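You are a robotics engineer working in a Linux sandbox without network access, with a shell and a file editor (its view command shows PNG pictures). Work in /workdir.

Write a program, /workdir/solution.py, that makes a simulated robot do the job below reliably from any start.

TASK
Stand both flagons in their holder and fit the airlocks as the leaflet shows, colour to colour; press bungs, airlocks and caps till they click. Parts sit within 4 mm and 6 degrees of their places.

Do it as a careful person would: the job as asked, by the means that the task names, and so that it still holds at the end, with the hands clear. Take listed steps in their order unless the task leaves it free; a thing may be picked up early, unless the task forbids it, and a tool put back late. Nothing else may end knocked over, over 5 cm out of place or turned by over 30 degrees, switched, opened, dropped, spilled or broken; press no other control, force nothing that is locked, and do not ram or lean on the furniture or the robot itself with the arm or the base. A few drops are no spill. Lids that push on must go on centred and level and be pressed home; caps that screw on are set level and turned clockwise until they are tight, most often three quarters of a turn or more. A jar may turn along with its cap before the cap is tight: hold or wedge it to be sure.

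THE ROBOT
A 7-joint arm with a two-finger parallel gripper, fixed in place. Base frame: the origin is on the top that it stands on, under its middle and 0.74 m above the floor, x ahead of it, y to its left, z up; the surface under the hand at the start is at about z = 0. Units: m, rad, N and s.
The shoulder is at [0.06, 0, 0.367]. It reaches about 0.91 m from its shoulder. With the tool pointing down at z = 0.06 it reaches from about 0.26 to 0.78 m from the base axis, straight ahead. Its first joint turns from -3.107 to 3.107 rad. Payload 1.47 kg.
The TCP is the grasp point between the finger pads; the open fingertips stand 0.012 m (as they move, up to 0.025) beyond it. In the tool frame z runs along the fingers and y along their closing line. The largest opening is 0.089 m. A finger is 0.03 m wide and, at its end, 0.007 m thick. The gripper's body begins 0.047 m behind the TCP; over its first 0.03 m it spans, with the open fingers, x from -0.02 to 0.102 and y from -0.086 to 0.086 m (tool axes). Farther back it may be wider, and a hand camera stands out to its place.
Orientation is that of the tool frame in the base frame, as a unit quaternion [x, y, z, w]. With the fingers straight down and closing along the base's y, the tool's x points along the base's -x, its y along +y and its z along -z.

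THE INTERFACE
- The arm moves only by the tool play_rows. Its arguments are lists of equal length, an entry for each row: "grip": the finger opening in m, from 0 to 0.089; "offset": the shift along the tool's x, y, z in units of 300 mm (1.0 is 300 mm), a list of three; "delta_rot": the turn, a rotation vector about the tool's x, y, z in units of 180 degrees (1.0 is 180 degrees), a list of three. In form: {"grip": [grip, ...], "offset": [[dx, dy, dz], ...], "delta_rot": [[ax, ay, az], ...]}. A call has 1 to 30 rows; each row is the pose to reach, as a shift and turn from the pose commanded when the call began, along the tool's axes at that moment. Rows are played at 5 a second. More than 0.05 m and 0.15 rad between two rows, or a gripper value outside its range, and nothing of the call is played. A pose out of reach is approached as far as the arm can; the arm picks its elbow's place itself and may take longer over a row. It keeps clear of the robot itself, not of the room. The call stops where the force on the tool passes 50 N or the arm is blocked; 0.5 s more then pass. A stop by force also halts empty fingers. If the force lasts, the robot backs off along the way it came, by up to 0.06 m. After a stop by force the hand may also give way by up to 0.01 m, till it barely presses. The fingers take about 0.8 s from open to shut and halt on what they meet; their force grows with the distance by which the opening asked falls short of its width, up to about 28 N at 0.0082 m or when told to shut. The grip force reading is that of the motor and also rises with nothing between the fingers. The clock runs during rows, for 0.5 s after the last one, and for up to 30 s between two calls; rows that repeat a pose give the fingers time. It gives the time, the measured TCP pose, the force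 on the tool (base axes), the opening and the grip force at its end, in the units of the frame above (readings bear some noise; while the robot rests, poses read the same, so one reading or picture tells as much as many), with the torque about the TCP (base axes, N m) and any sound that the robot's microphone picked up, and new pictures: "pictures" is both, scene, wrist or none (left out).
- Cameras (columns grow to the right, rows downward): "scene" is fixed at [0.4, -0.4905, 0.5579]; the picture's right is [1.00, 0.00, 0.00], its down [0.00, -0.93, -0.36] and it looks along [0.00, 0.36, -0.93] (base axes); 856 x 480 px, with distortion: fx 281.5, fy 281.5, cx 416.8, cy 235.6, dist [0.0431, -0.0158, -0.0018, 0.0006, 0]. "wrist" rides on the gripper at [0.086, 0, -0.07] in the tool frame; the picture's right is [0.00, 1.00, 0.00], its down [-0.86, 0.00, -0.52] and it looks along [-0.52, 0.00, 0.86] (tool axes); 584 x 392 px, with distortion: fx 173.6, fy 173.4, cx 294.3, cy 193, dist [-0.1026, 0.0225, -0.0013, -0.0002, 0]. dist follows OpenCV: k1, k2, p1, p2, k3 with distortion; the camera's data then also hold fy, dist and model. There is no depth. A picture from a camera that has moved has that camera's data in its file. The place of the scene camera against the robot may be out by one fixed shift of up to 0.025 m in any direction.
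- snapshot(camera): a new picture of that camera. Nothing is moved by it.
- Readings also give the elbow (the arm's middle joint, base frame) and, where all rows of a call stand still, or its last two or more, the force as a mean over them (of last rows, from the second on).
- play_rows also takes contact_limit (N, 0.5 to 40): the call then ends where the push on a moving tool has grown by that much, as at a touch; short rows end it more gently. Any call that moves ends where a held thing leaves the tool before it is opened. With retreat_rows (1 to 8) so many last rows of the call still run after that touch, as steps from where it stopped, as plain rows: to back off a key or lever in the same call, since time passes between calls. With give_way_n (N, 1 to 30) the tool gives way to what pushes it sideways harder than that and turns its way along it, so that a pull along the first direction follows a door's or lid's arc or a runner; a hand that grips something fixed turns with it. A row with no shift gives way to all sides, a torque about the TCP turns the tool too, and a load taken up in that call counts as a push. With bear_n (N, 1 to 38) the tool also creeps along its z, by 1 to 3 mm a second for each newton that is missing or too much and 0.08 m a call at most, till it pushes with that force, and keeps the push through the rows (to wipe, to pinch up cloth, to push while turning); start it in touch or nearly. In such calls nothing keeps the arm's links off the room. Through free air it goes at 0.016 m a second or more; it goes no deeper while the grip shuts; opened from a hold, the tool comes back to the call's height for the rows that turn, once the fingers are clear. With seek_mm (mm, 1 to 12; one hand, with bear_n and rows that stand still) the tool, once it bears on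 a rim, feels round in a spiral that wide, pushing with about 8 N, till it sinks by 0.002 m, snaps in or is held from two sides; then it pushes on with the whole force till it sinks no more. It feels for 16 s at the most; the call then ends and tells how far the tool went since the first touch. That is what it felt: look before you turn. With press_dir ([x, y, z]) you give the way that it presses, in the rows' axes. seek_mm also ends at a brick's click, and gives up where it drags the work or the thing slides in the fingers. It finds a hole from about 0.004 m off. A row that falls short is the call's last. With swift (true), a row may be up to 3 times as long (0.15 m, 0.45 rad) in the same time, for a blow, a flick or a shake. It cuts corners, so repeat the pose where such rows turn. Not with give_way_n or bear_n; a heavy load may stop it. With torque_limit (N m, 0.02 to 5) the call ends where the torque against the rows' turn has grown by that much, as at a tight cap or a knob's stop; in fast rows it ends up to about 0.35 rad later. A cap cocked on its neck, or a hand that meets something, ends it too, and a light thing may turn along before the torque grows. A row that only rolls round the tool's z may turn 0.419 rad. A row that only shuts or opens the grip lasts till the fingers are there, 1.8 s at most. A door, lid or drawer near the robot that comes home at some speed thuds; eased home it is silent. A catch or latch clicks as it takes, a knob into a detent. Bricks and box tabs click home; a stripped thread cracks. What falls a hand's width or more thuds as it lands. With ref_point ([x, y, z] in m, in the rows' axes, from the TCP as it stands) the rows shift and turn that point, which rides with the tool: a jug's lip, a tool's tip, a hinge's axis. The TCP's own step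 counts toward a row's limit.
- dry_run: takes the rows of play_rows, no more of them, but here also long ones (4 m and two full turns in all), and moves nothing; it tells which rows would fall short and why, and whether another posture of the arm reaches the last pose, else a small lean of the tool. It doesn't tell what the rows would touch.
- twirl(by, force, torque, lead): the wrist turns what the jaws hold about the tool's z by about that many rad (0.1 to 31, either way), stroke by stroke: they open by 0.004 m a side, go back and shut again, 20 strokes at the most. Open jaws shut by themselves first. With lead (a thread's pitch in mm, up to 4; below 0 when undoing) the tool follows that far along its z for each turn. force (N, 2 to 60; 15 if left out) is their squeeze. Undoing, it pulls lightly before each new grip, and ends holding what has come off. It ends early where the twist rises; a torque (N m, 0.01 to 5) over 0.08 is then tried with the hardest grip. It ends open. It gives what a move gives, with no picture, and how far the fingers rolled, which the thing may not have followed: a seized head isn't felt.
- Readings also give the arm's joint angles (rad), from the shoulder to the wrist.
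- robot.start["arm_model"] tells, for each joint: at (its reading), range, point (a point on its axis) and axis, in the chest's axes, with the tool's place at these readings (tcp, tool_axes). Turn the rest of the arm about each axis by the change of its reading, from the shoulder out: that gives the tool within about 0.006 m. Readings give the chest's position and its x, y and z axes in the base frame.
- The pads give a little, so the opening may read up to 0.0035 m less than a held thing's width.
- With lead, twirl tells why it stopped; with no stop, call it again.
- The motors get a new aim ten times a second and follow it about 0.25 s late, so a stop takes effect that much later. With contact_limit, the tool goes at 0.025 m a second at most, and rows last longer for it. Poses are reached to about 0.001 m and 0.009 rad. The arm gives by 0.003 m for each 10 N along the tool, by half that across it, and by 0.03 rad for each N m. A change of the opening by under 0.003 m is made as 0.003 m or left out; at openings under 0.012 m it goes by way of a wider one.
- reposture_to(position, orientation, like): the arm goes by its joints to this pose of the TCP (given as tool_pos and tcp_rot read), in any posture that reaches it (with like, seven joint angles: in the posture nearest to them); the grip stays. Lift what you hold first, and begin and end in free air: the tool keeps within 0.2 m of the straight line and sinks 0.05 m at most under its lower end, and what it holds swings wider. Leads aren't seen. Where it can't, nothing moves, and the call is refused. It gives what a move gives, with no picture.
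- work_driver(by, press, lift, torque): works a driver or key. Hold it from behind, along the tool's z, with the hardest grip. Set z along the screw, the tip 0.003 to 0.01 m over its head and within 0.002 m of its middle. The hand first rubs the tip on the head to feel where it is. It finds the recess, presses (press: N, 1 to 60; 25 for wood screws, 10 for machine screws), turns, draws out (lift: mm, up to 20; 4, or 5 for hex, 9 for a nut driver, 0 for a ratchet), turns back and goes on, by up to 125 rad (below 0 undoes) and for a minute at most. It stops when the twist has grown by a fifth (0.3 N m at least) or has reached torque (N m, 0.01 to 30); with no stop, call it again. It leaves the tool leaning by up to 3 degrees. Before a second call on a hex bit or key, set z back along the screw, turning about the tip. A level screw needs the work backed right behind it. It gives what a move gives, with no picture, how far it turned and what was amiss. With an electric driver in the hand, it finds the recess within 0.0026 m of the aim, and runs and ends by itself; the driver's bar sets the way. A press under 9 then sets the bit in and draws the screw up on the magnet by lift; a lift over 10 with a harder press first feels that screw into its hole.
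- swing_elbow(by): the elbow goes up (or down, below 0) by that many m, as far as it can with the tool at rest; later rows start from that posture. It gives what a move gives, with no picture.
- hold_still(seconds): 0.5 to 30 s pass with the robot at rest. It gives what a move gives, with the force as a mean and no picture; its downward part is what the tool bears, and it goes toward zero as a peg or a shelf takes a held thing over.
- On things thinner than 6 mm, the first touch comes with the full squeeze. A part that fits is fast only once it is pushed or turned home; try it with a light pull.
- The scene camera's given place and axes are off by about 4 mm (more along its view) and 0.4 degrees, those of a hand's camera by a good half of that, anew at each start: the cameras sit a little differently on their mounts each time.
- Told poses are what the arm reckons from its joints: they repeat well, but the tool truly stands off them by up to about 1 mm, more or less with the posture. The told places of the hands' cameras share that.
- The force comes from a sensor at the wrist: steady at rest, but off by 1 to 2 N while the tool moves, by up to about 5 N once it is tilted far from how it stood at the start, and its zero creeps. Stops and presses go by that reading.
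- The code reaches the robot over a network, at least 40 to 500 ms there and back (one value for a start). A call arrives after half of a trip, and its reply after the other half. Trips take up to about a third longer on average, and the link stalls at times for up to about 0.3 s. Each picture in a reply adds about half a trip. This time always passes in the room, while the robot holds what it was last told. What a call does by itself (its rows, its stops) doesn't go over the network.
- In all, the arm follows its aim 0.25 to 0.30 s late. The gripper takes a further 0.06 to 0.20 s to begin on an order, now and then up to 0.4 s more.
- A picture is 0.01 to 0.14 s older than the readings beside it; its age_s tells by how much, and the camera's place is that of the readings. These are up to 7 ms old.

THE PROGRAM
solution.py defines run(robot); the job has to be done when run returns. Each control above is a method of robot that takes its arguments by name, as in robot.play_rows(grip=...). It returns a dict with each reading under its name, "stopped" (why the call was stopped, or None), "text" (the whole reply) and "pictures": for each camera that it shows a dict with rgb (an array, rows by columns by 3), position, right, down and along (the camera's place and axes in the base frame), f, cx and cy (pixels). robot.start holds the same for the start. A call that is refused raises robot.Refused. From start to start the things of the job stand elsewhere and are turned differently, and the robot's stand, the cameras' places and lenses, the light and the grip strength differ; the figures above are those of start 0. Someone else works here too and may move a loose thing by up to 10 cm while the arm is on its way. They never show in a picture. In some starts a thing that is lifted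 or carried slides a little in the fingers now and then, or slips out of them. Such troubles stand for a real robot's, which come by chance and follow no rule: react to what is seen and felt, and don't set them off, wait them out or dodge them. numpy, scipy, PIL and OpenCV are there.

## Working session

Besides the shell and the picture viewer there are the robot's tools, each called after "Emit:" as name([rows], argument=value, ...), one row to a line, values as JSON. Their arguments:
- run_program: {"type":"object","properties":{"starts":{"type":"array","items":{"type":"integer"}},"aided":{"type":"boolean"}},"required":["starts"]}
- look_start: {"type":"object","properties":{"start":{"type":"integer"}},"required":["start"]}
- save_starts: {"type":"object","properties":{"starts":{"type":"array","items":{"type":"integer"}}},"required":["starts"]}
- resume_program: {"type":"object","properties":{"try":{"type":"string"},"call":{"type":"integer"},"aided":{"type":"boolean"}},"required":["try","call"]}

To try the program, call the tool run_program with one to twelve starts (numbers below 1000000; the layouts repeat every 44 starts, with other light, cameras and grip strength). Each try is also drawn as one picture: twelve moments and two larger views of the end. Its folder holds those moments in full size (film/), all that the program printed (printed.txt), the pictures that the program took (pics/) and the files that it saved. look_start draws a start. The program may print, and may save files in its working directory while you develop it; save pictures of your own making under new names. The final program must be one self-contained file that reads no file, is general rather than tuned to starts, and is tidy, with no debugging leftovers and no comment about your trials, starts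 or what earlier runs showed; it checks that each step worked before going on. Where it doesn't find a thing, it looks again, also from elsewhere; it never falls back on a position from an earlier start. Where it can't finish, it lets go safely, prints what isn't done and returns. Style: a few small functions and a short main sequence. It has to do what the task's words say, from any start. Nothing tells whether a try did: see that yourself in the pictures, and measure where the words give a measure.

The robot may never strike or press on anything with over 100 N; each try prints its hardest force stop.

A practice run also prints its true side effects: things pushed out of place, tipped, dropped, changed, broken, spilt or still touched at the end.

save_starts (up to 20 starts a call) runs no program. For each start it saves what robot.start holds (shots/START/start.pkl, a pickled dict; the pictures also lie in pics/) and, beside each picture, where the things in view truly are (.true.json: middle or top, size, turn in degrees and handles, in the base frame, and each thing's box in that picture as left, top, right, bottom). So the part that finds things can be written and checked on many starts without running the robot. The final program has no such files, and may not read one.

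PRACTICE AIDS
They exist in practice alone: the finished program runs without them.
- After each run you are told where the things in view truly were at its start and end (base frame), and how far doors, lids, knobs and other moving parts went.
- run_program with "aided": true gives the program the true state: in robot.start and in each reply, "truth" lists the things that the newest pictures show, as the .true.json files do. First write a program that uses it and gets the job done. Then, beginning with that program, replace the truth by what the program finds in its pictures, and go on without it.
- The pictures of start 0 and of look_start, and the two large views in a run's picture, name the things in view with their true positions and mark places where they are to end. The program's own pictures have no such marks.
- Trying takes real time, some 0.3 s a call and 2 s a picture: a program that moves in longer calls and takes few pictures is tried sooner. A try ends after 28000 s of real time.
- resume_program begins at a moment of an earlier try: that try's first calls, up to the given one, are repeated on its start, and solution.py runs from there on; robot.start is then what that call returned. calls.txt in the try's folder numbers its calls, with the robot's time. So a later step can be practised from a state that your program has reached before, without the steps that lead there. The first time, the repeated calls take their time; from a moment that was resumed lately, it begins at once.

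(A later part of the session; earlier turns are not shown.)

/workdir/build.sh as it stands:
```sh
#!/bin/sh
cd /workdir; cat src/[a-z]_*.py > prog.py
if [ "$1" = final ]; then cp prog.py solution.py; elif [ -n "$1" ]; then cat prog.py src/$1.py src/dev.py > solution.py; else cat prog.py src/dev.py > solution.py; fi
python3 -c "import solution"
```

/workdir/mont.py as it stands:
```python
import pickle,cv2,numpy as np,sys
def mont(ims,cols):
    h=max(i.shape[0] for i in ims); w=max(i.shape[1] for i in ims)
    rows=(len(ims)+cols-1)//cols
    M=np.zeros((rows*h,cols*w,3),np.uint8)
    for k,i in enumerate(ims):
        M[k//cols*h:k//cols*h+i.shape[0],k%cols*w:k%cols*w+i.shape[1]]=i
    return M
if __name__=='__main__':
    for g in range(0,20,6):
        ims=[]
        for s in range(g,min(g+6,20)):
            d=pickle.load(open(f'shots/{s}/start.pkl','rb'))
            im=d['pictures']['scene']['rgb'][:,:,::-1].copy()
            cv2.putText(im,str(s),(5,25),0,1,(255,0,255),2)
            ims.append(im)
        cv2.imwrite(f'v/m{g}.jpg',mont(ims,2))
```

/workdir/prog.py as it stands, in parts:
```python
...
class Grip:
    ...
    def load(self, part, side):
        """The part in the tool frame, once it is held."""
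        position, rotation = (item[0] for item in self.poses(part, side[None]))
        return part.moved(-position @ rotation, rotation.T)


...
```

Emit:
run_program(starts=[673541,263158,916575,440328,716908,611714,681466,577470,210665,575749,997993,981870])

```text
start 673541: the program ran to its end; ended at 709 s after 348 calls; force stops 0; side effects: none; picture: runs/038_start673541/film.png
truly, at the start (base frame, m): flower brew flagon middle [0.443, -0.316, 0.068], turned 151.0 degrees; airlock bell middle [0.131, -0.595, 0.016], turned 56.0 degrees; root brew flagon middle [0.076, -0.726, 0.068], turned -61.0 degrees; airlock bell middle [0.213, -0.25, 0.016], turned -160.0 degrees; yellow bung middle [0.267, -0.654, 0.014], turned -25.0 degrees; yellow airlock middle [0.304, -0.381, 0.017], turned -141.0 degrees; yellow airlock cap middle [0.319, -0.481, 0.006], turned -123.0 degrees; red bung middle [0.304, -0.302, 0.014], turned -148.0 degrees; red airlock middle [0.186, -0.667, 0.017], turned -113.0 degrees; red airlock cap middle [0.156, -0.276, 0.006], turned 77.0 degrees; airlock block middle [0.083, -0.46, 0.017], turned 90.0 degrees; airlock leaflet middle [-0.073, -0.403, 0.133], turned 84.0 degrees
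truly, at the end (base frame, m): flower brew flagon middle [0.207, -0.522, 0.08], turned 138.0 degrees; airlock bell middle [0.208, -0.397, 0.196], turned 91.0 degrees; root brew flagon middle [0.207, -0.398, 0.08], turned -98.0 degrees; airlock bell middle [0.207, -0.522, 0.196], turned 122.0 degrees; yellow bung middle [0.207, -0.522, 0.147], turned -72.0 degrees; yellow airlock middle [0.207, -0.522, 0.177], turned -149.0 degrees; yellow airlock cap middle [0.207, -0.522, 0.212], turned -131.0 degrees; red bung middle [0.207, -0.398, 0.147], turned -138.0 degrees; red airlock middle [0.207, -0.398, 0.177], turned -165.0 degrees; red airlock cap middle [0.207, -0.398, 0.212], turned 48.0 degrees; airlock block middle [0.083, -0.46, 0.017], turned 90.0 degrees; airlock leaflet middle [-0.073, -0.403, 0.133], turned 84.0 degrees
Both flagons stand in the holder with their airlocks fitted.

start 263158: the program ran to its end; ended at 699 s after 320 calls; force stops 0; side effects: none; picture: runs/038_start263158/film.png
truly, at the start (base frame, m): flower brew flagon middle [0.057, -0.268, 0.068], turned 134.0 degrees; airlock bell middle [0.295, -0.58, 0.016], turned -56.0 degrees; root brew flagon middle [0.458, -0.411, 0.068], turned 126.0 degrees; airlock bell middle [0.185, -0.243, 0.016], turned -87.0 degrees; yellow bung middle [0.404, -0.52, 0.014], turned 177.0 degrees; yellow airlock middle [0.083, -0.411, 0.017], turned -2.0 degrees; yellow airlock cap middle [0.333, -0.369, 0.006], turned -17.0 degrees; red bung middle [0.278, -0.33, 0.014], turned 115.0 degrees; red airlock middle [0.22, -0.617, 0.017], turned 80.0 degrees; red airlock cap middle [0.009, -0.415, 0.006], turned 134.0 degrees; airlock block middle [0.132, -0.484, 0.017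], turned 128.0 degrees
truly, at the end (base frame, m): flower brew flagon middle [0.268, -0.47, 0.08], turned -166.0 degrees; root brew flagon middle [0.181, -0.383, 0.08], turned 109.0 degrees; yellow bung middle [0.268, -0.47, 0.147], turned 148.0 degrees; yellow airlock middle [0.268, -0.47, 0.177], turned 15.0 degrees; yellow airlock cap middle [0.268, -0.47, 0.212], turned -62.0 degrees; red bung middle [0.181, -0.383, 0.147], turned 116.0 degrees; red airlock middle [0.181, -0.383, 0.177], turned 16.0 degrees; red airlock cap middle [0.181, -0.383, 0.212], turned 135.0 degrees; airlock block middle [0.132, -0.484, 0.017], turned 128.0 degrees; airlock leaflet middle [0.041, -0.688, 0.133], turned 141.0 degrees
Both flagons stand in the holder with their airlocks fitted.

start 916575: the program ran to its end; ended at 747 s after 348 calls; force stops 0; side effects: none; picture: runs/038_start916575/film.png
truly, at the start (base frame, m): flower brew flagon middle [0.119, -0.267, 0.068], turned 58.0 degrees; airlock bell middle [0.397, -0.596, 0.016], turned 109.0 degrees; root brew flagon middle [0.104, -0.673, 0.068], turned 98.0 degrees; airlock bell middle [0.399, -0.23, 0.016], turned -122.0 degrees; yellow bung middle [0.329, -0.553, 0.014], turned -123.0 degrees; yellow airlock middle [0.03, -0.515, 0.016], turned 40.0 degrees; yellow airlock cap middle [0.018, -0.563, 0.006], turned -149.0 degrees; red bung middle [0.464, -0.396, 0.014], turned -120.0 degrees; red airlock middle [0.271, -0.257, 0.017], turned 36.0 degrees; red airlock cap middle [0.351, -0.412, 0.006], turned 6.0 degrees; airlock leaflet middle [-0.134, -0.451, 0.133], turned 90.0 degrees; airlock block middle [0.083, -0.46, 0.017], turned 90.0 degrees
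truly, at the end (base frame, m): flower brew flagon middle [0.208, -0.523, 0.08], turned 9.0 degrees; airlock bell middle [0.209, -0.523, 0.196], turned 86.0 degrees; root brew flagon middle [0.207, -0.399, 0.08], turned 68.0 degrees; yellow bung middle [0.208, -0.523, 0.147], turned -152.0 degrees; yellow airlock middle [0.208, -0.523, 0.177], turned -15.0 degrees; yellow airlock cap middle [0.208, -0.523, 0.212], turned -145.0 degrees; red bung middle [0.207, -0.399, 0.147], turned 179.0 degrees; red airlock middle [0.207, -0.399, 0.177], turned 48.0 degrees; red airlock cap middle [0.207, -0.399, 0.212], turned 21.0 degrees; airlock block middle [0.083, -0.46, 0.017], turned 90.0 degrees; airlock leaflet middle [-0.134, -0.451, 0.133], turned 90.0 degrees
Both flagons stand in the holder with their airlocks fitted.

start 440328: the program ran to its end; ended at 664 s after 347 calls; force stops 0; side effects: none; picture: runs/038_start440328/film.png
truly, at the start (base frame, m): flower brew flagon middle [0.08, -0.302, 0.068], turned 92.0 degrees; airlock bell middle [0.156, -0.62, 0.016], turned -169.0 degrees; root brew flagon middle [0.048, -0.624, 0.068], turned -24.0 degrees; airlock bell middle [0.391, -0.441, 0.016], turned -26.0 degrees; yellow bung middle [0.274, -0.701, 0.014], turned 92.0 degrees; yellow airlock middle [0.287, -0.562, 0.017], turned 63.0 degrees; yellow airlock cap middle [0.424, -0.711, 0.006], turned 116.0 degrees; red bung middle [0.283, -0.167, 0.014], turned 166.0 degrees; red airlock middle [0.326, -0.254, 0.017], turned -29.0 degrees; red airlock cap middle [0.019, -0.44, 0.006], turned 2.0 degrees; airlock block middle [0.083, -0.46, 0.017], turned 90.0 degrees; airlock leaflet middle [-0.126, -0.51, 0.133], turned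 92.0 degrees
truly, at the end (base frame, m): flower brew flagon middle [0.207, -0.523, 0.08], turned 152.0 degrees; airlock bell middle [0.209, -0.398, 0.196], turned -151.0 degrees; root brew flagon middle [0.208, -0.398, 0.08], turned -44.0 degrees; airlock bell middle [0.209, -0.521, 0.196], turned -73.0 degrees; yellow bung middle [0.207, -0.523, 0.147], turned 61.0 degrees; yellow airlock middle [0.207, -0.523, 0.177], turned 16.0 degrees; yellow airlock cap middle [0.207, -0.523, 0.212], turned 70.0 degrees; red bung middle [0.208, -0.398, 0.147], turned 92.0 degrees; red airlock middle [0.208, -0.398, 0.177], turned -27.0 degrees; red airlock cap middle [0.208, -0.398, 0.212], turned 2.0 degrees; airlock block middle [0.083, -0.46, 0.017], turned 90.0 degrees; airlock leaflet middle [-0.126, -0.51, 0.133], turned 92.0 degrees
Both flagons stand in the holder with their airlocks fitted.

start 716908: the program ran to its end; ended at 633 s after 323 calls; force stops 0; side effects: none; picture: runs/038_start716908/film.png
truly, at the start (base frame, m): flower brew flagon middle [0.424, -0.054, 0.068], turned -162.0 degrees; airlock bell middle [0.734, 0.325, 0.016], turned 51.0 degrees; root brew flagon middle [0.689, 0.157, 0.068], turned -86.0 degrees; airlock bell middle [0.297, 0.226, 0.016], turned -90.0 degrees; yellow bung middle [0.566, 0.326, 0.014], turned 104.0 degrees; yellow airlock middle [0.438, 0.27, 0.017], turned -151.0 degrees; yellow airlock cap middle [0.638, 0.362, 0.006], turned 4.0 degrees; red bung middle [0.202, 0.096, 0.014], turned 80.0 degrees; red airlock middle [0.351, 0.09, 0.016], turned -136.0 degrees; red airlock cap middle [0.359, 0.248, 0.006], turned 64.0 degrees; airlock leaflet middle [0.728, -0.079, 0.133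], turned -137.0 degrees; airlock block middle [0.585, 0.066, 0.017], turned -135.0 degrees
truly, at the end (base frame, m): flower brew flagon middle [0.541, 0.197, 0.08], turned -102.0 degrees; airlock bell middle [0.455, 0.109, 0.196], turned 106.0 degrees; root brew flagon middle [0.452, 0.109, 0.08], turned -116.0 degrees; airlock bell middle [0.544, 0.197, 0.196], turned -147.0 degrees; yellow bung middle [0.541, 0.197, 0.147], turned 75.0 degrees; yellow airlock middle [0.541, 0.197, 0.177], turned 121.0 degrees; yellow airlock cap middle [0.541, 0.197, 0.212], turned -41.0 degrees; red bung middle [0.452, 0.109, 0.147], turned -6.0 degrees; red airlock middle [0.452, 0.109, 0.177], turned 165.0 degrees; red airlock cap middle [0.452, 0.109, 0.212], turned 57.0 degrees; airlock block middle [0.585, 0.066, 0.017], turned -135.0 degrees; airlock leaflet middle [0.728, -0.079, 0.133], turned -137.0 degrees
Both flagons stand in the holder with their airlocks fitted.

start 611714: the program ran to its end; ended at 782 s after 374 calls; force stops 0; side effects: none; picture: runs/038_start611714/film.png
truly, at the start (base frame, m): flower brew flagon middle [0.237, -0.136, 0.068], turned 174.0 degrees; airlock bell middle [0.483, 0.331, 0.016], turned -154.0 degrees; root brew flagon middle [0.626, 0.26, 0.068], turned 70.0 degrees; airlock bell middle [0.286, 0.008, 0.016], turned -21.0 degrees; yellow bung middle [0.754, 0.13, 0.014], turned -99.0 degrees; yellow airlock middle [0.401, 0.17, 0.017], turned -151.0 degrees; yellow airlock cap middle [0.434, 0.39, 0.006], turned 94.0 degrees; red bung middle [0.417, -0.073, 0.014], turned 122.0 degrees; red airlock middle [0.48, 0.036, 0.017], turned -47.0 degrees; red airlock cap middle [0.286, 0.161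, 0.006], turned 44.0 degrees; airlock leaflet middle [0.611, -0.143, 0.133], turned -135.0 degrees; airlock block middle [0.514, -0.005, 0.017], turned -135.0 degrees
truly, at the end (base frame, m): flower brew flagon middle [0.471, 0.128, 0.08], turned 173.0 degrees; airlock bell middle [0.471, 0.128, 0.196], turned 150.0 degrees; root brew flagon middle [0.381, 0.039, 0.08], turned -4.0 degrees; airlock bell middle [0.383, 0.039, 0.196], turned 21.0 degrees; yellow bung middle [0.471, 0.128, 0.147], turned -144.0 degrees; yellow airlock middle [0.471, 0.128, 0.177], turned 135.0 degrees; yellow airlock cap middle [0.471, 0.128, 0.212], turned 34.0 degrees; red bung middle [0.381, 0.039, 0.147], turned 120.0 degrees; red airlock middle [0.381, 0.039, 0.177], turned 165.0 degrees; red airlock cap middle [0.381, 0.039, 0.212], turned 37.0 degrees; airlock block middle [0.514, -0.005, 0.017], turned -135.0 degrees; airlock leaflet middle [0.611, -0.143, 0.133], turned -135.0 degrees
Both flagons stand in the holder with their airlocks fitted.

start 681466: the program ran to its end; ended at 624 s after 341 calls; force stops 0; side effects: none; picture: runs/038_start681466/film.png
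truly, at the start (base frame, m): flower brew flagon middle [0.057, -0.268, 0.068], turned 134.0 degrees; airlock bell middle [0.295, -0.58, 0.016], turned -56.0 degrees; root brew flagon middle [0.458, -0.411, 0.068], turned 126.0 degrees; airlock bell middle [0.185, -0.243, 0.016], turned -87.0 degrees; yellow bung middle [0.404, -0.52, 0.014], turned 177.0 degrees; yellow airlock middle [0.083, -0.411, 0.017], turned -2.0 degrees; yellow airlock cap middle [0.333, -0.369, 0.006], turned -17.0 degrees; red bung middle [0.278, -0.33, 0.014], turned 115.0 degrees; red airlock middle [0.22, -0.617, 0.017], turned 80.0 degrees; red airlock cap middle [0.009, -0.415, 0.006], turned 134.0 degrees; airlock block middle [0.132, -0.484, 0.017], turned 128.0 degrees; airlock leaflet middle [0.041, -0.688, 0.133], turned 141.0 degrees
truly, at the end (base frame, m): flower brew flagon middle [0.269, -0.471, 0.08], turned -166.0 degrees; airlock bell middle [0.181, -0.382, 0.196], turned -71.0 degrees; root brew flagon middle [0.181, -0.382, 0.08], turned 99.0 degrees; airlock bell middle [0.269, -0.474, 0.196], turned -50.0 degrees; yellow bung middle [0.269, -0.471, 0.147], turned 140.0 degrees; yellow airlock middle [0.269, -0.471, 0.177], turned 10.0 degrees; yellow airlock cap middle [0.269, -0.471, 0.212], turned -60.0 degrees; red bung middle [0.181, -0.382, 0.147], turned 117.0 degrees; red airlock middle [0.181, -0.382, 0.177], turned 5.0 degrees; red airlock cap middle [0.181, -0.382, 0.212], turned 135.0 degrees; airlock block middle [0.132, -0.484, 0.017], turned 128.0 degrees; airlock leaflet middle [0.041, -0.688, 0.133], turned 141.0 degrees
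Setback: the red flagon did not come up (stopped in row 5: the held thing left the tool; the commanded pose is now the measured one).
Both flagons stand in the holder with their airlocks fitted.

start 577470: the program ran to its end; ended at 718 s after 346 calls; force stops 0; side effects: none; picture: runs/038_start577470/film.png
truly, at the start (base frame, m): flower brew flagon middle [0.135, -0.192, 0.068], turned 86.0 degrees; airlock bell middle [0.14, -0.41, 0.016], turned -62.0 degrees; root brew flagon middle [0.285, -0.667, 0.068], turned 8.0 degrees; airlock bell middle [0.26, -0.205, 0.016], turned 60.0 degrees; yellow bung middle [0.381, -0.408, 0.014], turned 173.0 degrees; yellow airlock middle [0.31, -0.449, 0.017], turned -19.0 degrees; yellow airlock cap middle [0.029, -0.547, 0.006], turned -80.0 degrees; red bung middle [0.375, -0.136, 0.014], turned 165.0 degrees; red airlock middle [0.104, -0.322, 0.017], turned -49.0 degrees; red airlock cap middle [0.322, -0.307, 0.006], turned -132.0 degrees; airlock leaflet middle [-0.121, -0.41, 0.133], turned 90.0 degrees; airlock block middle [0.083, -0.41, 0.017], turned 90.0 degrees
truly, at the end (base frame, m): flower brew flagon middle [0.208, -0.472, 0.08], turned 11.0 degrees; airlock bell middle [0.208, -0.472, 0.196], turned -48.0 degrees; root brew flagon middle [0.208, -0.347, 0.08], turned -75.0 degrees; yellow bung middle [0.208, -0.472, 0.147], turned 172.0 degrees; yellow airlock middle [0.208, -0.472, 0.177], turned 105.0 degrees; yellow airlock cap middle [0.208, -0.472, 0.212], turned -43.0 degrees; red bung middle [0.208, -0.347, 0.147], turned 83.0 degrees; red airlock middle [0.208, -0.347, 0.177], turned -180.0 degrees; red airlock cap middle [0.208, -0.347, 0.212], turned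 -125.0 degrees; airlock block middle [0.083, -0.41, 0.017], turned 90.0 degrees; airlock leaflet middle [-0.121, -0.41, 0.133], turned 90.0 degrees
Both flagons stand in the holder with their airlocks fitted.

start 210665: the program ran to its end; ended at 671 s after 347 calls; force stops 0; side effects: none; picture: runs/038_start210665/film.png
truly, at the start (base frame, m): flower brew flagon middle [0.049, -0.255, 0.068], turned 111.0 degrees; airlock bell middle [0.294, -0.558, 0.016], turned -18.0 degrees; root brew flagon middle [0.057, -0.71, 0.068], turned -59.0 degrees; airlock bell middle [0.278, -0.46, 0.016], turned -1.0 degrees; yellow bung middle [0.349, -0.677, 0.014], turned -52.0 degrees; yellow airlock middle [-0.07, -0.559, 0.017], turned -166.0 degrees; yellow airlock cap middle [0.345, -0.519, 0.006], turned 18.0 degrees; red bung middle [0.238, -0.398, 0.014], turned -91.0 degrees; red airlock middle [0.253, -0.544, 0.017], turned -164.0 degrees; red airlock cap middle [-0.006, -0.35, 0.006], turned 167.0 degrees; airlock leaflet middle [-0.233, -0.458, 0.133], turned 91.0 degrees; airlock block middle [-0.017, -0.46, 0.017], turned 90.0 degrees
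truly, at the end (base frame, m): flower brew flagon middle [0.108, -0.522, 0.08], turned 66.0 degrees; root brew flagon middle [0.107, -0.398, 0.08], turned -111.0 degrees; yellow bung middle [0.108, -0.522, 0.147], turned -97.0 degrees; yellow airlock middle [0.108, -0.522, 0.177], turned -180.0 degrees; yellow airlock cap middle [0.108, -0.522, 0.212], turned -23.0 degrees; red bung middle [0.107, -0.398, 0.147], turned -122.0 degrees; red airlock middle [0.107, -0.398, 0.177], turned 89.0 degrees; red airlock cap middle [0.107, -0.398, 0.212], turned -140.0 degrees; airlock block middle [-0.017, -0.46, 0.017], turned 90.0 degrees; airlock leaflet middle [-0.233, -0.458, 0.133], turned 91.0 degrees
Both flagons stand in the holder with their airlocks fitted.

start 575749: the program ran to its end; ended at 609 s after 327 calls; force stops 0; side effects: none; picture: runs/038_start575749/film.png
truly, at the start (base frame, m): flower brew flagon middle [0.192, -0.111, 0.068], turned 53.0 degrees; airlock bell middle [0.116, -0.732, 0.016], turned -60.0 degrees; root brew flagon middle [-0.008, -0.713, 0.068], turned 3.0 degrees; airlock bell middle [0.28, -0.531, 0.016], turned -106.0 degrees; yellow bung middle [0.091, -0.449, 0.014], turned -8.0 degrees; yellow airlock middle [0.014, -0.581, 0.017], turned 52.0 degrees; yellow airlock cap middle [0.123, -0.623, 0.006], turned -56.0 degrees; red bung middle [0.226, -0.375, 0.014], turned 82.0 degrees; red airlock middle [0.134, -0.292, 0.017], turned 114.0 degrees; red airlock cap middle [0.258, -0.283, 0.006], turned 162.0 degrees; airlock leaflet middle [-0.162, -0.509, 0.133], turned 89.0 degrees; airlock block middle [0.033, -0.46, 0.017], turned 90.0 degrees
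truly, at the end (base frame, m): flower brew flagon middle [0.159, -0.522, 0.08], turned -65.0 degrees; root brew flagon middle [0.157, -0.399, 0.08], turned -35.0 degrees; yellow bung middle [0.159, -0.522, 0.147], turned 0.0 degrees; yellow airlock middle [0.159, -0.522, 0.177], turned 23.0 degrees; yellow airlock cap middle [0.159, -0.522, 0.212], turned -14.0 degrees; red bung middle [0.157, -0.399, 0.147], turned 83.0 degrees; red airlock middle [0.157, -0.399, 0.177], turned 44.0 degrees; red airlock cap middle [0.157, -0.399, 0.212], turned 124.0 degrees; airlock block middle [0.033, -0.46, 0.017], turned 90.0 degrees; airlock leaflet middle [-0.162, -0.509, 0.133], turned 89.0 degrees
Both flagons stand in the holder with their airlocks fitted.

start 997993: the program ran to its end; ended at 625 s after 317 calls; force stops 0; side effects: none; picture: runs/038_start997993/film.png
truly, at the start (base frame, m): flower brew flagon middle [0.787, 0.273, 0.068], turned -30.0 degrees; airlock bell middle [0.508, 0.121, 0.016], turned 0.0 degrees; root brew flagon middle [0.365, 0.327, 0.068], turned -125.0 degrees; airlock bell middle [0.87, 0.163, 0.016], turned 66.0 degrees; yellow bung middle [0.278, 0.189, 0.014], turned 78.0 degrees; yellow airlock middle [0.266, 0.385, 0.017], turned -53.0 degrees; yellow airlock cap middle [0.491, 0.045, 0.006], turned -37.0 degrees; red bung middle [0.564, 0.101, 0.014], turned -97.0 degrees; red airlock middle [0.745, 0.15, 0.017], turned 69.0 degrees; red airlock cap middle [0.645, 0.371, 0.006], turned 169.0 degrees; airlock leaflet middle [0.556, 0.533, 0.133], turned -4.0 degrees; airlock block middle [0.54, 0.367, 0.017], turned 0.0 degrees; leaf blotter middle [0.158, 0.287, 0.016], turned 90.0 degrees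; short slatted rest middle [0.115, 0.287, 0.007], turned 0.0 degrees; corrugated card middle [0.072, 0.287, 0.016], turned 90.0 degrees
truly, at the end (base frame, m): flower brew flagon middle [0.478, 0.243, 0.08], turned -8.0 degrees; airlock bell middle [0.479, 0.243, 0.196], turned 44.0 degrees; root brew flagon middle [0.603, 0.243, 0.08], turned -126.0 degrees; airlock bell middle [0.6, 0.242, 0.196], turned 44.0 degrees; yellow bung middle [0.478, 0.243, 0.147], turned 26.0 degrees; yellow airlock middle [0.478, 0.243, 0.177], turned -75.0 degrees; yellow airlock cap middle [0.478, 0.243, 0.212], turned 16.0 degrees; red bung middle [0.603, 0.243, 0.147], turned -67.0 degrees; red airlock middle [0.603, 0.243, 0.177], turned 119.0 degrees; red airlock cap middle [0.603, 0.243, 0.212], turned 124.0 degrees; airlock block middle [0.54, 0.367, 0.017], turned 0.0 degrees; airlock leaflet middle [0.556, 0.533, 0.133], turned -4.0 degrees
Both flagons stand in the holder with their airlocks fitted.

start 981870: the program ran to its end; ended at 1013 s after 461 calls; force stops 0; side effects: brew flower lock on the floor; picture: runs/038_start981870/film.png
truly, at the start (base frame, m): flower brew flagon middle [0.328, -0.242, 0.068], turned 69.0 degrees; airlock bell middle [0.078, -0.642, 0.016], turned 110.0 degrees; root brew flagon middle [0.293, -0.749, 0.068], turned -23.0 degrees; airlock bell middle [0.244, -0.139, 0.016], turned -127.0 degrees; yellow bung middle [0.031, -0.713, 0.014], turned -144.0 degrees; yellow airlock middle [0.131, -0.392, 0.017], turned 169.0 degrees; yellow airlock cap middle [0.105, -0.699, 0.006], turned 97.0 degrees; red bung middle [0.377, -0.483, 0.014], turned -76.0 degrees; red airlock middle [0.032, -0.565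, 0.016], turned 136.0 degrees; red airlock cap middle [0.037, -0.299, 0.006], turned -54.0 degrees; airlock block middle [0.094, -0.506, 0.017], turned 94.0 degrees; airlock leaflet middle [-0.129, -0.463, 0.133], turned 91.0 degrees
truly, at the end (base frame, m): flower brew flagon middle [0.209, -0.523, 0.08], turned 77.0 degrees; airlock bell middle [0.078, -0.642, 0.016], turned 110.0 degrees; root brew flagon middle [0.209, -0.399, 0.08], turned 28.0 degrees; airlock bell middle [0.244, -0.139, 0.016], turned -127.0 degrees; yellow bung middle [0.209, -0.523, 0.147], turned -147.0 degrees; yellow airlock middle [1.045, 0.342, -0.72], turned -50.0 degrees; yellow airlock cap middle [0.105, -0.699, 0.006], turned 97.0 degrees; red bung middle [0.209, -0.399, 0.147], turned -120.0 degrees; red airlock middle [0.032, -0.565, 0.016], turned 136.0 degrees; red airlock cap middle [0.037, -0.299, 0.006], turned -54.0 degrees; airlock block middle [0.094, -0.506, 0.017], turned 94.0 degrees; airlock leaflet middle [-0.129, -0.463, 0.133], turned 91.0 degrees
Setback: the arm was stopped on its way (the held thing left the tool; the commanded pose is now the measured one).
Setback: the arm was stopped on its way (the held thing left the tool; the commanded pose is now the measured one).
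Setback: the yellow airlock is not in sight.
Setback: the yellow airlock is not in sight.
Setback: the yellow airlock is not in sight.
Setback: the yellow airlock is not in sight.
Setback: the yellow airlock is not in sight.
Setback: the yellow airlock is not in sight.
Setback: the yellow airlock is not in sight.
Stopped after too many setbacks. Not done: yellow airlock, red airlock, yellow bell, red bell, yellow cap, red cap
```

View /workdir/runs/038_start981870/film.png

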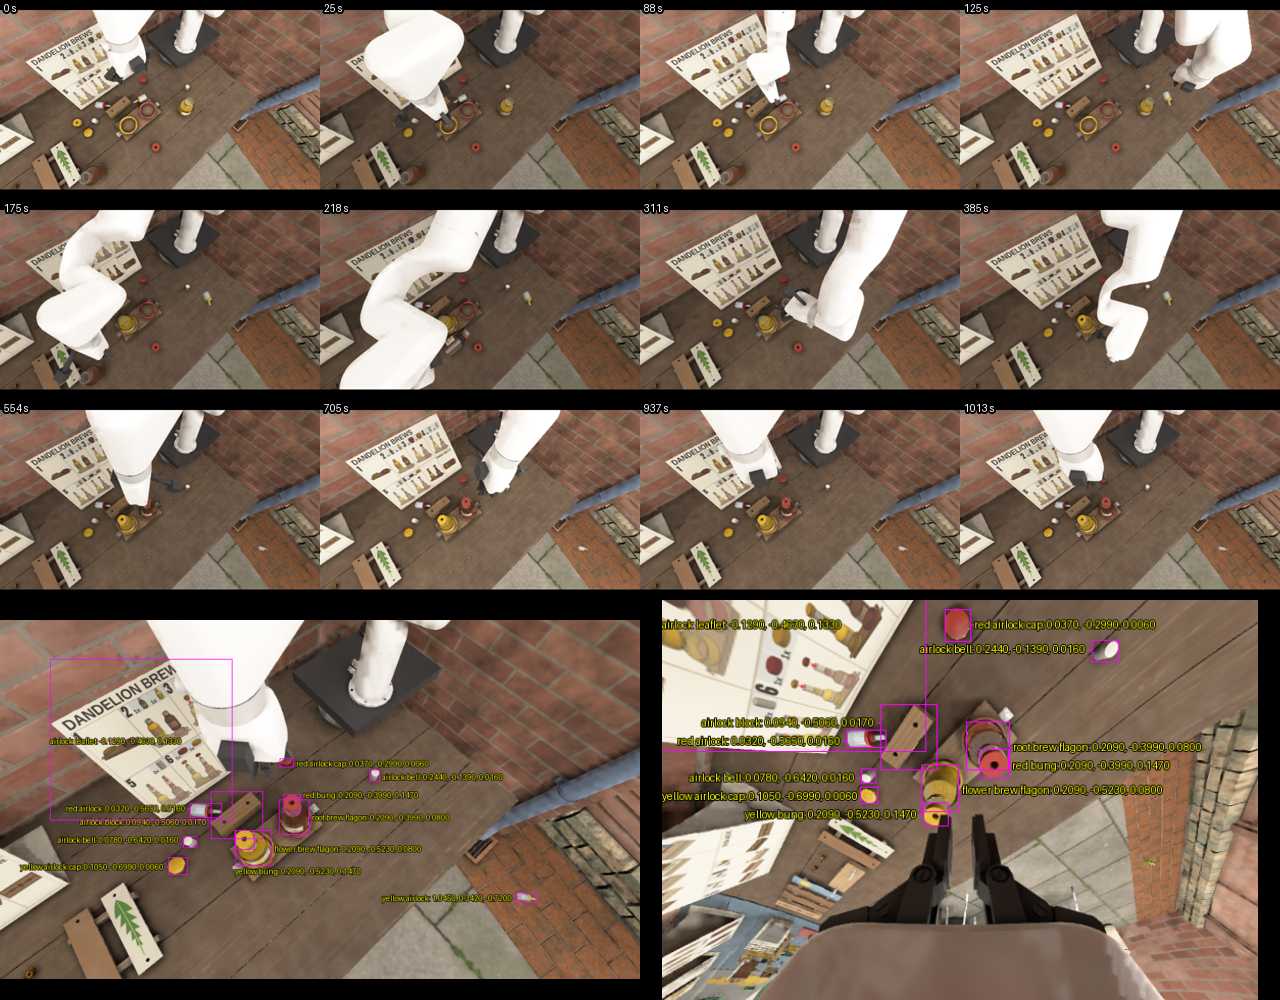

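```bash
cd /workdir; cp solution.py final_run38.py; sed -n 120,215p runs/038_start981870/calls.txt | awk '{printf "%s:%s:%s ",$1,$2,substr($4,1,3)}'; echo; ls runs/038_start981870/pics | grep png | tr '\n' ' '; ls runs/038_start981870/film; grep -h "left the tool" runs/0{25,27,28,29,30,31,37}_start*/trace.txt | grep -v press | cut -c1-110
```

```text
120:281.9:rep 121:284.2:rep 122:286.6:rep 123:288.9:rep 124:289.9:pla 125:292.7:pla 126:297.1:pla 127:299.8:pla 128:304.8:pla 129:306.2:pla 130:307.5:pla 131:310.8:pla 132:311.8:pla 133:314.1:pla 134:316.5:rep 135:318.3:rep 136:320.1:rep 137:321.0:pla 138:324.4:pla 139:325.4:pla 140:327.9:pla 141:329.4:pla 142:331.2:pla 143:332.9:rep 144:334.6:rep 145:335.6:pla 146:339.1:pla 147:343.7:pla 148:346.5:pla 149:347.8:pla 150:349.3:pla 151:351.1:pla 152:352.6:rep 153:353.6:pla 154:355.2:pla 155:357.4:pla 156:358.5:pla 157:359.9:pla 158:361.2:pla 159:362.6:pla 160:363.9:pla 161:365.2:pla 162:366.6:pla 163:367.9:pla 164:369.3:pla 165:370.6:pla 166:373.8:pla 167:375.5:pla 168:376.5:pla 169:378.7:pla 170:380.0:rep 171:380.9:pla 172:384.3:pla 173:385.2:pla 174:387.8:pla 175:389.3:pla 176:391.1:pla 177:392.7:rep 178:394.3:rep 179:395.2:pla 180:398.1:pla 181:404.1:pla 182:405.5:pla 183:406.8:pla 184:408.7:pla 185:410.1:rep 186:411.1:pla 187:412.8:pla 188:414.9:pla 189:416.1:pla 190:417.5:pla 191:418.8:pla 192:420.2:pla 193:421.5:pla 194:422.9:pla 195:424.3:pla 196:426.6:pla 197:428.2:pla 198:429.3:pla 199:432.1:pla 200:433.9:rep 201:435.5:rep 202:437.2:rep 203:438.9:rep 204:439.8:pla 205:443.2:pla 206:444.2:pla 207:446.7:pla 208:448.4:pla 209:450.2:pla 210:452.4:rep 211:454.1:pla 212:455.5:pla 213:457.1:pla 214:459.0:pla 215:460.8:rep 
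000_scene.png 000_wrist.png 002_wrist.png 004_wrist.png 010_wrist.png 013_wrist.png 017_wrist.png 021_wrist.png 024_wrist.png 028_wrist.png 035_wrist.png 040_wrist.png 043_wrist.png 060_wrist.png 063_wrist.png 069_wrist.png 073_wrist.png 075_wrist.png 082_wrist.png 090_wrist.png 095_wrist.png 097_wrist.png 109_wrist.png 111_wrist.png 116_wrist.png 125_wrist.png 128_wrist.png 133_wrist.png 139_wrist.png 141_wrist.png 152_wrist.png 162_wrist.png 167_wrist.png 169_wrist.png 176_wrist.png 185_wrist.png 201_wrist.png 204_wrist.png 206_wrist.png 213_wrist.png 221_wrist.png 234_wrist.png 240_wrist.png 242_wrist.png 255_wrist.png 258_wrist.png 263_wrist.png 267_wrist.png 271_wrist.png 274_wrist.png 278_wrist.png 281_wrist.png 284_wrist.png 287_wrist.png 291_wrist.png 295_wrist.png 299_wrist.png 301_wrist.png 304_wrist.png 307_wrist.png 310_wrist.png 314_wrist.png 317_wrist.png 319_wrist.png 322_wrist.png 327_wrist.png 331_wrist.png 333_wrist.png 337_wrist.png 340_wrist.png 343_wrist.png 347_wrist.png 350_wrist.png 354_wrist.png 357_wrist.png 360_wrist.png 364_wrist.png 369_wrist.png 371_wrist.png 375_wrist.png 378_wrist.png 381_wrist.png 383_wrist.png 386_wrist.png 390_wrist.png 394_wrist.png 397_wrist.png 402_wrist.png 406_wrist.png 408_wrist.png 411_wrist.png 418_wrist.png 421_wrist.png 425_wrist.png 428_wrist.png 430_wrist.png 434_wrist.png 436_wrist.png 438_wrist.png 443_wrist.png 448_wrist.png 450_wrist.png 453_wrist.png 456_wrist.png 459_wrist.png 462_wrist.png 465_wrist.png 469_wrist.png 472_wrist.png 474_wrist.png 481_wrist.png 483_wrist.png 487_wrist.png 490_wrist.png 493_wrist.png 495_wrist.png 497_wrist.png 500_wrist.png 504_wrist.png 508_wrist.png 510_wrist.png 00_0s.png
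01_25s.png
02_88s.png
03_125s.png
04_175s.png
05_218s.png
06_311s.png
07_385s.png
08_554s.png
09_705s.png
10_937s.png
11_1013s.png
  80 shift pick p [344.1 211.6 181.6] F [ 0.  -0.6  0.5] gap 0.0 stopped in row 5: the held thing left the too
!! pick the yellow flagon did not come up (stopped in row 5: the held thing left the tool; the commanded pose 
!! fit the yellow flagon did not come up (stopped in row 5: the held thing left the tool; the commanded pose i
  123 shift pick p [ 451.3 -323.6  184. ] F [ 0.5 -0.4 -0.1] gap 0.0 stopped in row 5: the held thing left the
!! pick the red flagon did not come up (stopped in row 5: the held thing left the tool; the commanded pose is 
!! fit the red flagon did not come up (stopped in row 5: the held thing left the tool; the commanded pose is n
  194 shift let_go p [ 517.4 -187.3  151.9] F [-0.3 -1.2 -0.7] gap 0.0 stopped in row 3: the held thing left t
  100 shift pick p [ 411.9 -579.2   91.8] F [0.1 0.  0.5] gap 0.0 stopped in row 5: the held thing left the to
!! pick the yellow bung did not come up (stopped in row 5: the held thing left the tool; the commanded pose is
!! fit the yellow bung did not come up (stopped in row 5: the held thing left the tool; the commanded pose is 
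  62 reposture travel p [ 648.6 -304.2  206.6] F [-0.2 -0.2 -0.7] gap 0.0 the held thing left the tool; the co
!! insert the arm was stopped on its way (the held thing left the tool; the commanded pose is now the measured
!! fit the arm was stopped on its way (the held thing left the tool; the commanded pose is now the measured on
  97 reposture travel p [ 444.5 -102.1  139.6] F [ 4.1 -3.6  7.6] gap 61.6 the held thing left the tool; the c
!! pick the arm was stopped on its way (the held thing left the tool; the commanded pose is now the measured o
!! fit the arm was stopped on its way (the held thing left the tool; the commanded pose is now the measured on
  164 reposture travel p [750.7 271.2 169.3] F [-0.2  1.5  0.7] gap 0.0 the held thing left the tool; the comm
!! put_down the arm was stopped on its way (the held thing left the tool; the commanded pose is now the measur
!! fit the arm was stopped on its way (the held thing left the tool; the commanded pose is now the measured on
  78 shift pick p [ 344.9 -422.1  184.9] F [-0.3  0.3 -0.3] gap 14.7 stopped in row 5: the held thing left the
!! pick the red flagon did not come up (stopped in row 5: the held thing left the tool; the commanded pose is 
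!! fit the red flagon did not come up (stopped in row 5: the held thing left the tool; the commanded pose is n
  74 shift pick p [ 275.1 -328.7  181.6] F [ 0.1 -0.1  0. ] gap 24.5 stopped in row 5: the held thing left the
!! pick the yellow flagon did not come up (stopped in row 5: the held thing left the tool; the commanded pose 
!! fit the yellow flagon did not come up (stopped in row 5: the held thing left the tool; the commanded pose i
  286 stay let_in p [ 295.8 -132.4  265.1] F [-0.5  1.   0.2] gap 0.0 stopped in row 10: the held thing left t
  174 reposture travel p [ 436.4 -290.7  153.8] F [0.4 0.3 0.1] gap 0.0 the held thing left the tool; the comm
!! insert the arm was stopped on its way (the held thing left the tool; the commanded pose is now the measured
!! fit the arm was stopped on its way (the held thing left the tool; the commanded pose is now the measured on
  170 shift pick p [362.6 -22.8  82.6] F [ 0.3 -0.2 -0.1] gap 0.9 stopped in row 5: the held thing left the to
!! pick the yellow airlock did not come up (stopped in row 5: the held thing left the tool; the commanded pose
!! fit the yellow airlock did not come up (stopped in row 5: the held thing left the tool; the commanded pose 
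  71 reposture travel p [  70.4 -659.9  178.4] F [-0.2 -0.6 -0.7] gap 0.0 the held thing left the tool; the co
!! insert the arm was stopped on its way (the held thing left the tool; the commanded pose is now the measured
!! fit the arm was stopped on its way (the held thing left the tool; the commanded pose is now the measured on
  78 shift pick p [257.1 233.8 182.3] F [0. 0. 0.] gap 28.5 stopped in row 5: the held thing left the tool; th
!! pick the red flagon did not come up (stopped in row 5: the held thing left the tool; the commanded pose is 
!! fit the red flagon did not come up (stopped in row 5: the held thing left the tool; the commanded pose is n
  277 shift pick p [425.3 -45.6  98.6] F [ 0.1  0.2 -0.6] gap 0.0 stopped in row 5: the held thing left the to
!! pick the yellow bell did not come up (stopped in row 5: the held thing left the tool; the commanded pose is
!! fit the yellow bell did not come up (stopped in row 5: the held thing left the tool; the commanded pose is 
  159 shift pick p [ 259.5 -234.1   85.7] F [ 0.1 -0.1 -0.3] gap 10.8 stopped in row 5: the held thing left th
!! pick the red bung did not come up (stopped in row 5: the held thing left the tool; the commanded pose is no
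!! fit the red bung did not come up (stopped in row 5: the held thing left the tool; the commanded pose is now
  89 reposture travel p [ 321.8 -234.8  204.4] F [0.7 0.5 0.2] gap 0.0 the held thing left the tool; the comma
!! insert the arm was stopped on its way (the held thing left the tool; the commanded pose is now the measured
!! fit the arm was stopped on its way (the held thing left the tool; the commanded pose is now the measured on
```

```bash
cd /workdir; ./build.sh; python3 - <<'E'
import cv2,json,glob
from mont import mont
import numpy as np
D='runs/038_start981870/pics/'
ims=[]
for n in ['040','043','060','063','069','242','255','258','263']:
    im=cv2.imread(D+n+'_wrist.png'); cv2.putText(im,n,(5,20),0,.7,(0,255,0),2); ims.append(im)
    j=json.load(open(D+n+'_wrist.json')); print(n,j.get('position'))
cv2.imwrite('v/a.jpg',cv2.resize(np.vstack([np.hstack(ims[i:i+3]) for i in (0,3,6)]),None,fx=.85,fy=.85,interpolation=cv2.INTER_AREA))
E
sed -n 24,70p runs/038_start981870/calls.txt | awk '{printf "%s:%s:%s ",$1,$2,substr($4,1,3)}'
```

```text
040 [0.0745, -0.4944, 0.1938]
043 [0.0843, -0.4977, 0.1394]
060 [0.4606, -0.0906, 0.2806]
063 [0.339, -0.0576, 0.2979]
069 [0.3526, -0.2762, 0.236]
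242 [0.2498, -0.0315, 0.0871]
255 [0.5204, -0.2643, 0.2804]
258 [0.4122, -0.1562, 0.2799]
263 [0.4124, -0.3722, 0.28]
24:36.4:rep 25:38.5:rep 26:40.6:rep 27:42.7:rep 28:43.7:pla 29:75.5:pla 30:77.8:rep 31:80.0:rep 32:80.9:pla 33:84.4:pla 34:85.4:pla 35:88.0:pla 36:89.6:pla 37:91.3:pla 38:99.7:rep 39:101.0:rep 40:103.3:rep 41:104.9:rep 42:111.3:pla 43:112.8:pla 44:114.4:pla 45:116.3:pla 46:117.9:rep 47:118.8:pla 48:121.3:rep 49:123.7:rep 50:124.7:pla 51:127.1:rep 52:129.2:rep 53:131.4:rep 54:132.4:pla 55:138.0:pla 56:139.3:rep 57:140.2:pla 58:143.6:pla 59:144.5:pla 60:147.1:pla 61:148.7:pla 62:150.4:pla 63:152.7:rep 64:154.1:rep 65:155.8:pla 66:158.7:pla 67:165.8:pla 68:167.3:pla 69:168.7:pla 70:170.7:pla 
```

View /workdir/v/a.jpg

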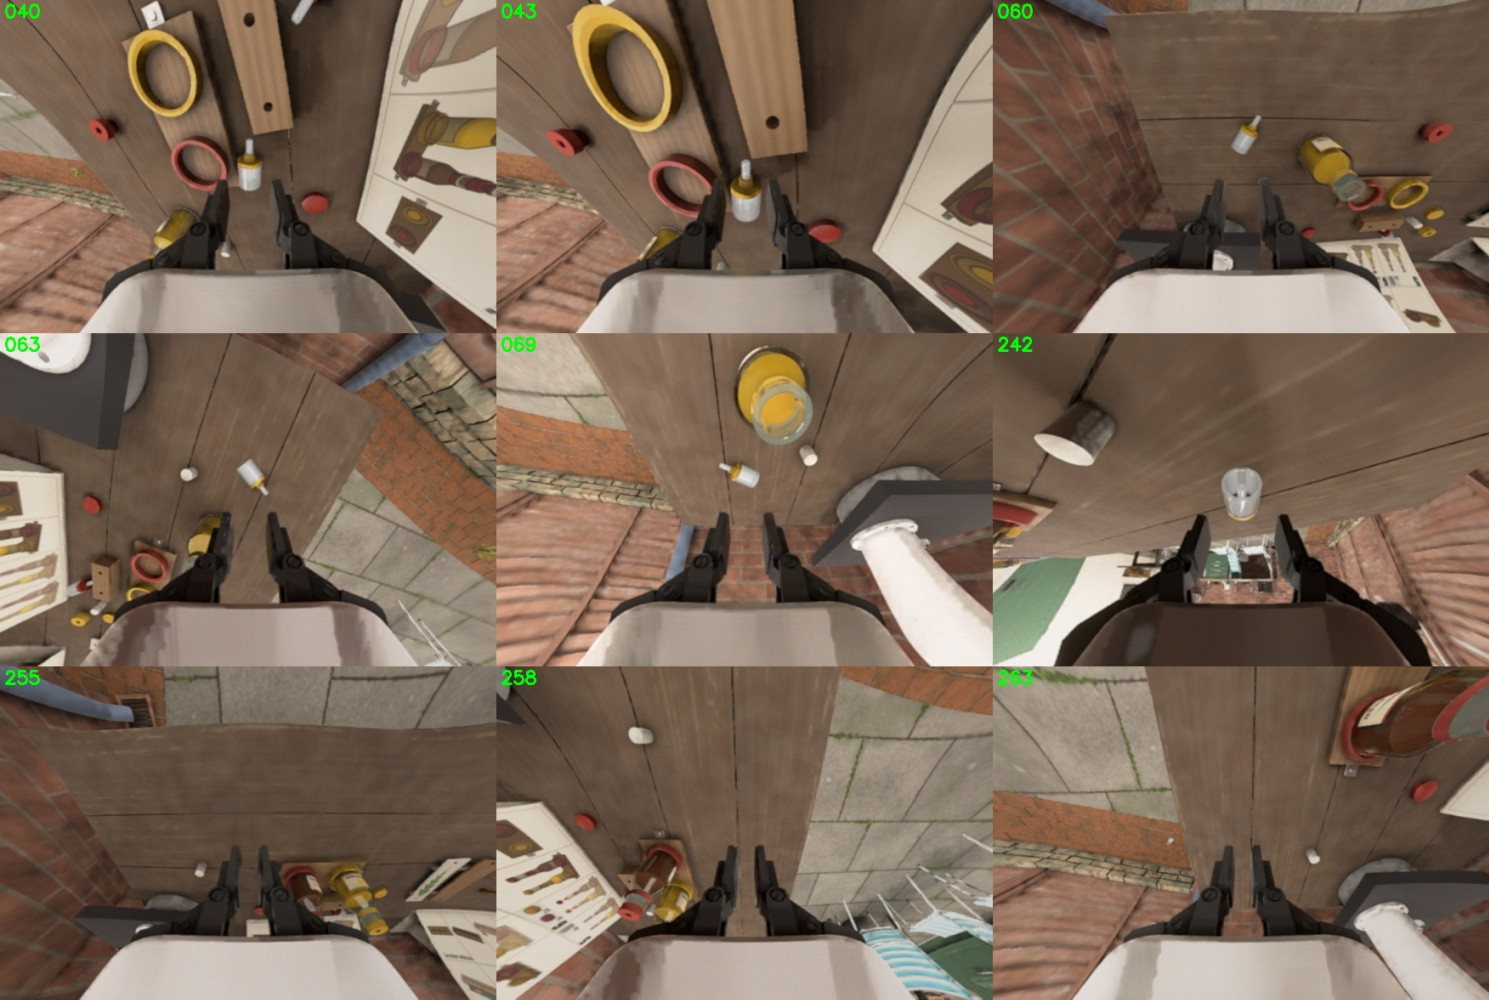

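Emit:
run_program(starts=[981870], aided=true)

```text
start 981870: the program ran to its end; ended at 801 s after 380 calls; force stops 0; side effects: none; picture: runs/039_start981870/film.png
truly, at the start (base frame, m): flower brew flagon middle [0.328, -0.242, 0.068], turned 69.0 degrees; airlock bell middle [0.078, -0.642, 0.016], turned 110.0 degrees; root brew flagon middle [0.293, -0.749, 0.068], turned -23.0 degrees; airlock bell middle [0.244, -0.139, 0.016], turned -127.0 degrees; yellow bung middle [0.031, -0.713, 0.014], turned -144.0 degrees; yellow airlock middle [0.131, -0.392, 0.017], turned 169.0 degrees; yellow airlock cap middle [0.105, -0.699, 0.006], turned 97.0 degrees; red bung middle [0.377, -0.483, 0.014], turned -76.0 degrees; red airlock middle [0.032, -0.565, 0.016], turned 136.0 degrees; red airlock cap middle [0.037, -0.299, 0.006], turned -54.0 degrees; airlock block middle [0.094, -0.506, 0.017], turned 94.0 degrees; airlock leaflet middle [-0.129, -0.463, 0.133], turned 91.0 degrees
truly, at the end (base frame, m): flower brew flagon middle [0.209, -0.523, 0.08], turned 76.0 degrees; root brew flagon middle [0.208, -0.399, 0.08], turned -49.0 degrees; yellow bung middle [0.209, -0.523, 0.147], turned -158.0 degrees; yellow airlock middle [0.209, -0.523, 0.177], turned 18.0 degrees; yellow airlock cap middle [0.209, -0.523, 0.212], turned 112.0 degrees; red bung middle [0.208, -0.399, 0.147], turned -120.0 degrees; red airlock middle [0.208, -0.399, 0.177], turned 46.0 degrees; red airlock cap middle [0.208, -0.399, 0.212], turned 14.0 degrees; airlock block middle [0.094, -0.506, 0.017], turned 94.0 degrees; airlock leaflet middle [-0.129, -0.463, 0.133], turned 91.0 degrees
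Setback: the red flagon did not go in.
Both flagons stand in the holder with their airlocks fitted.
```

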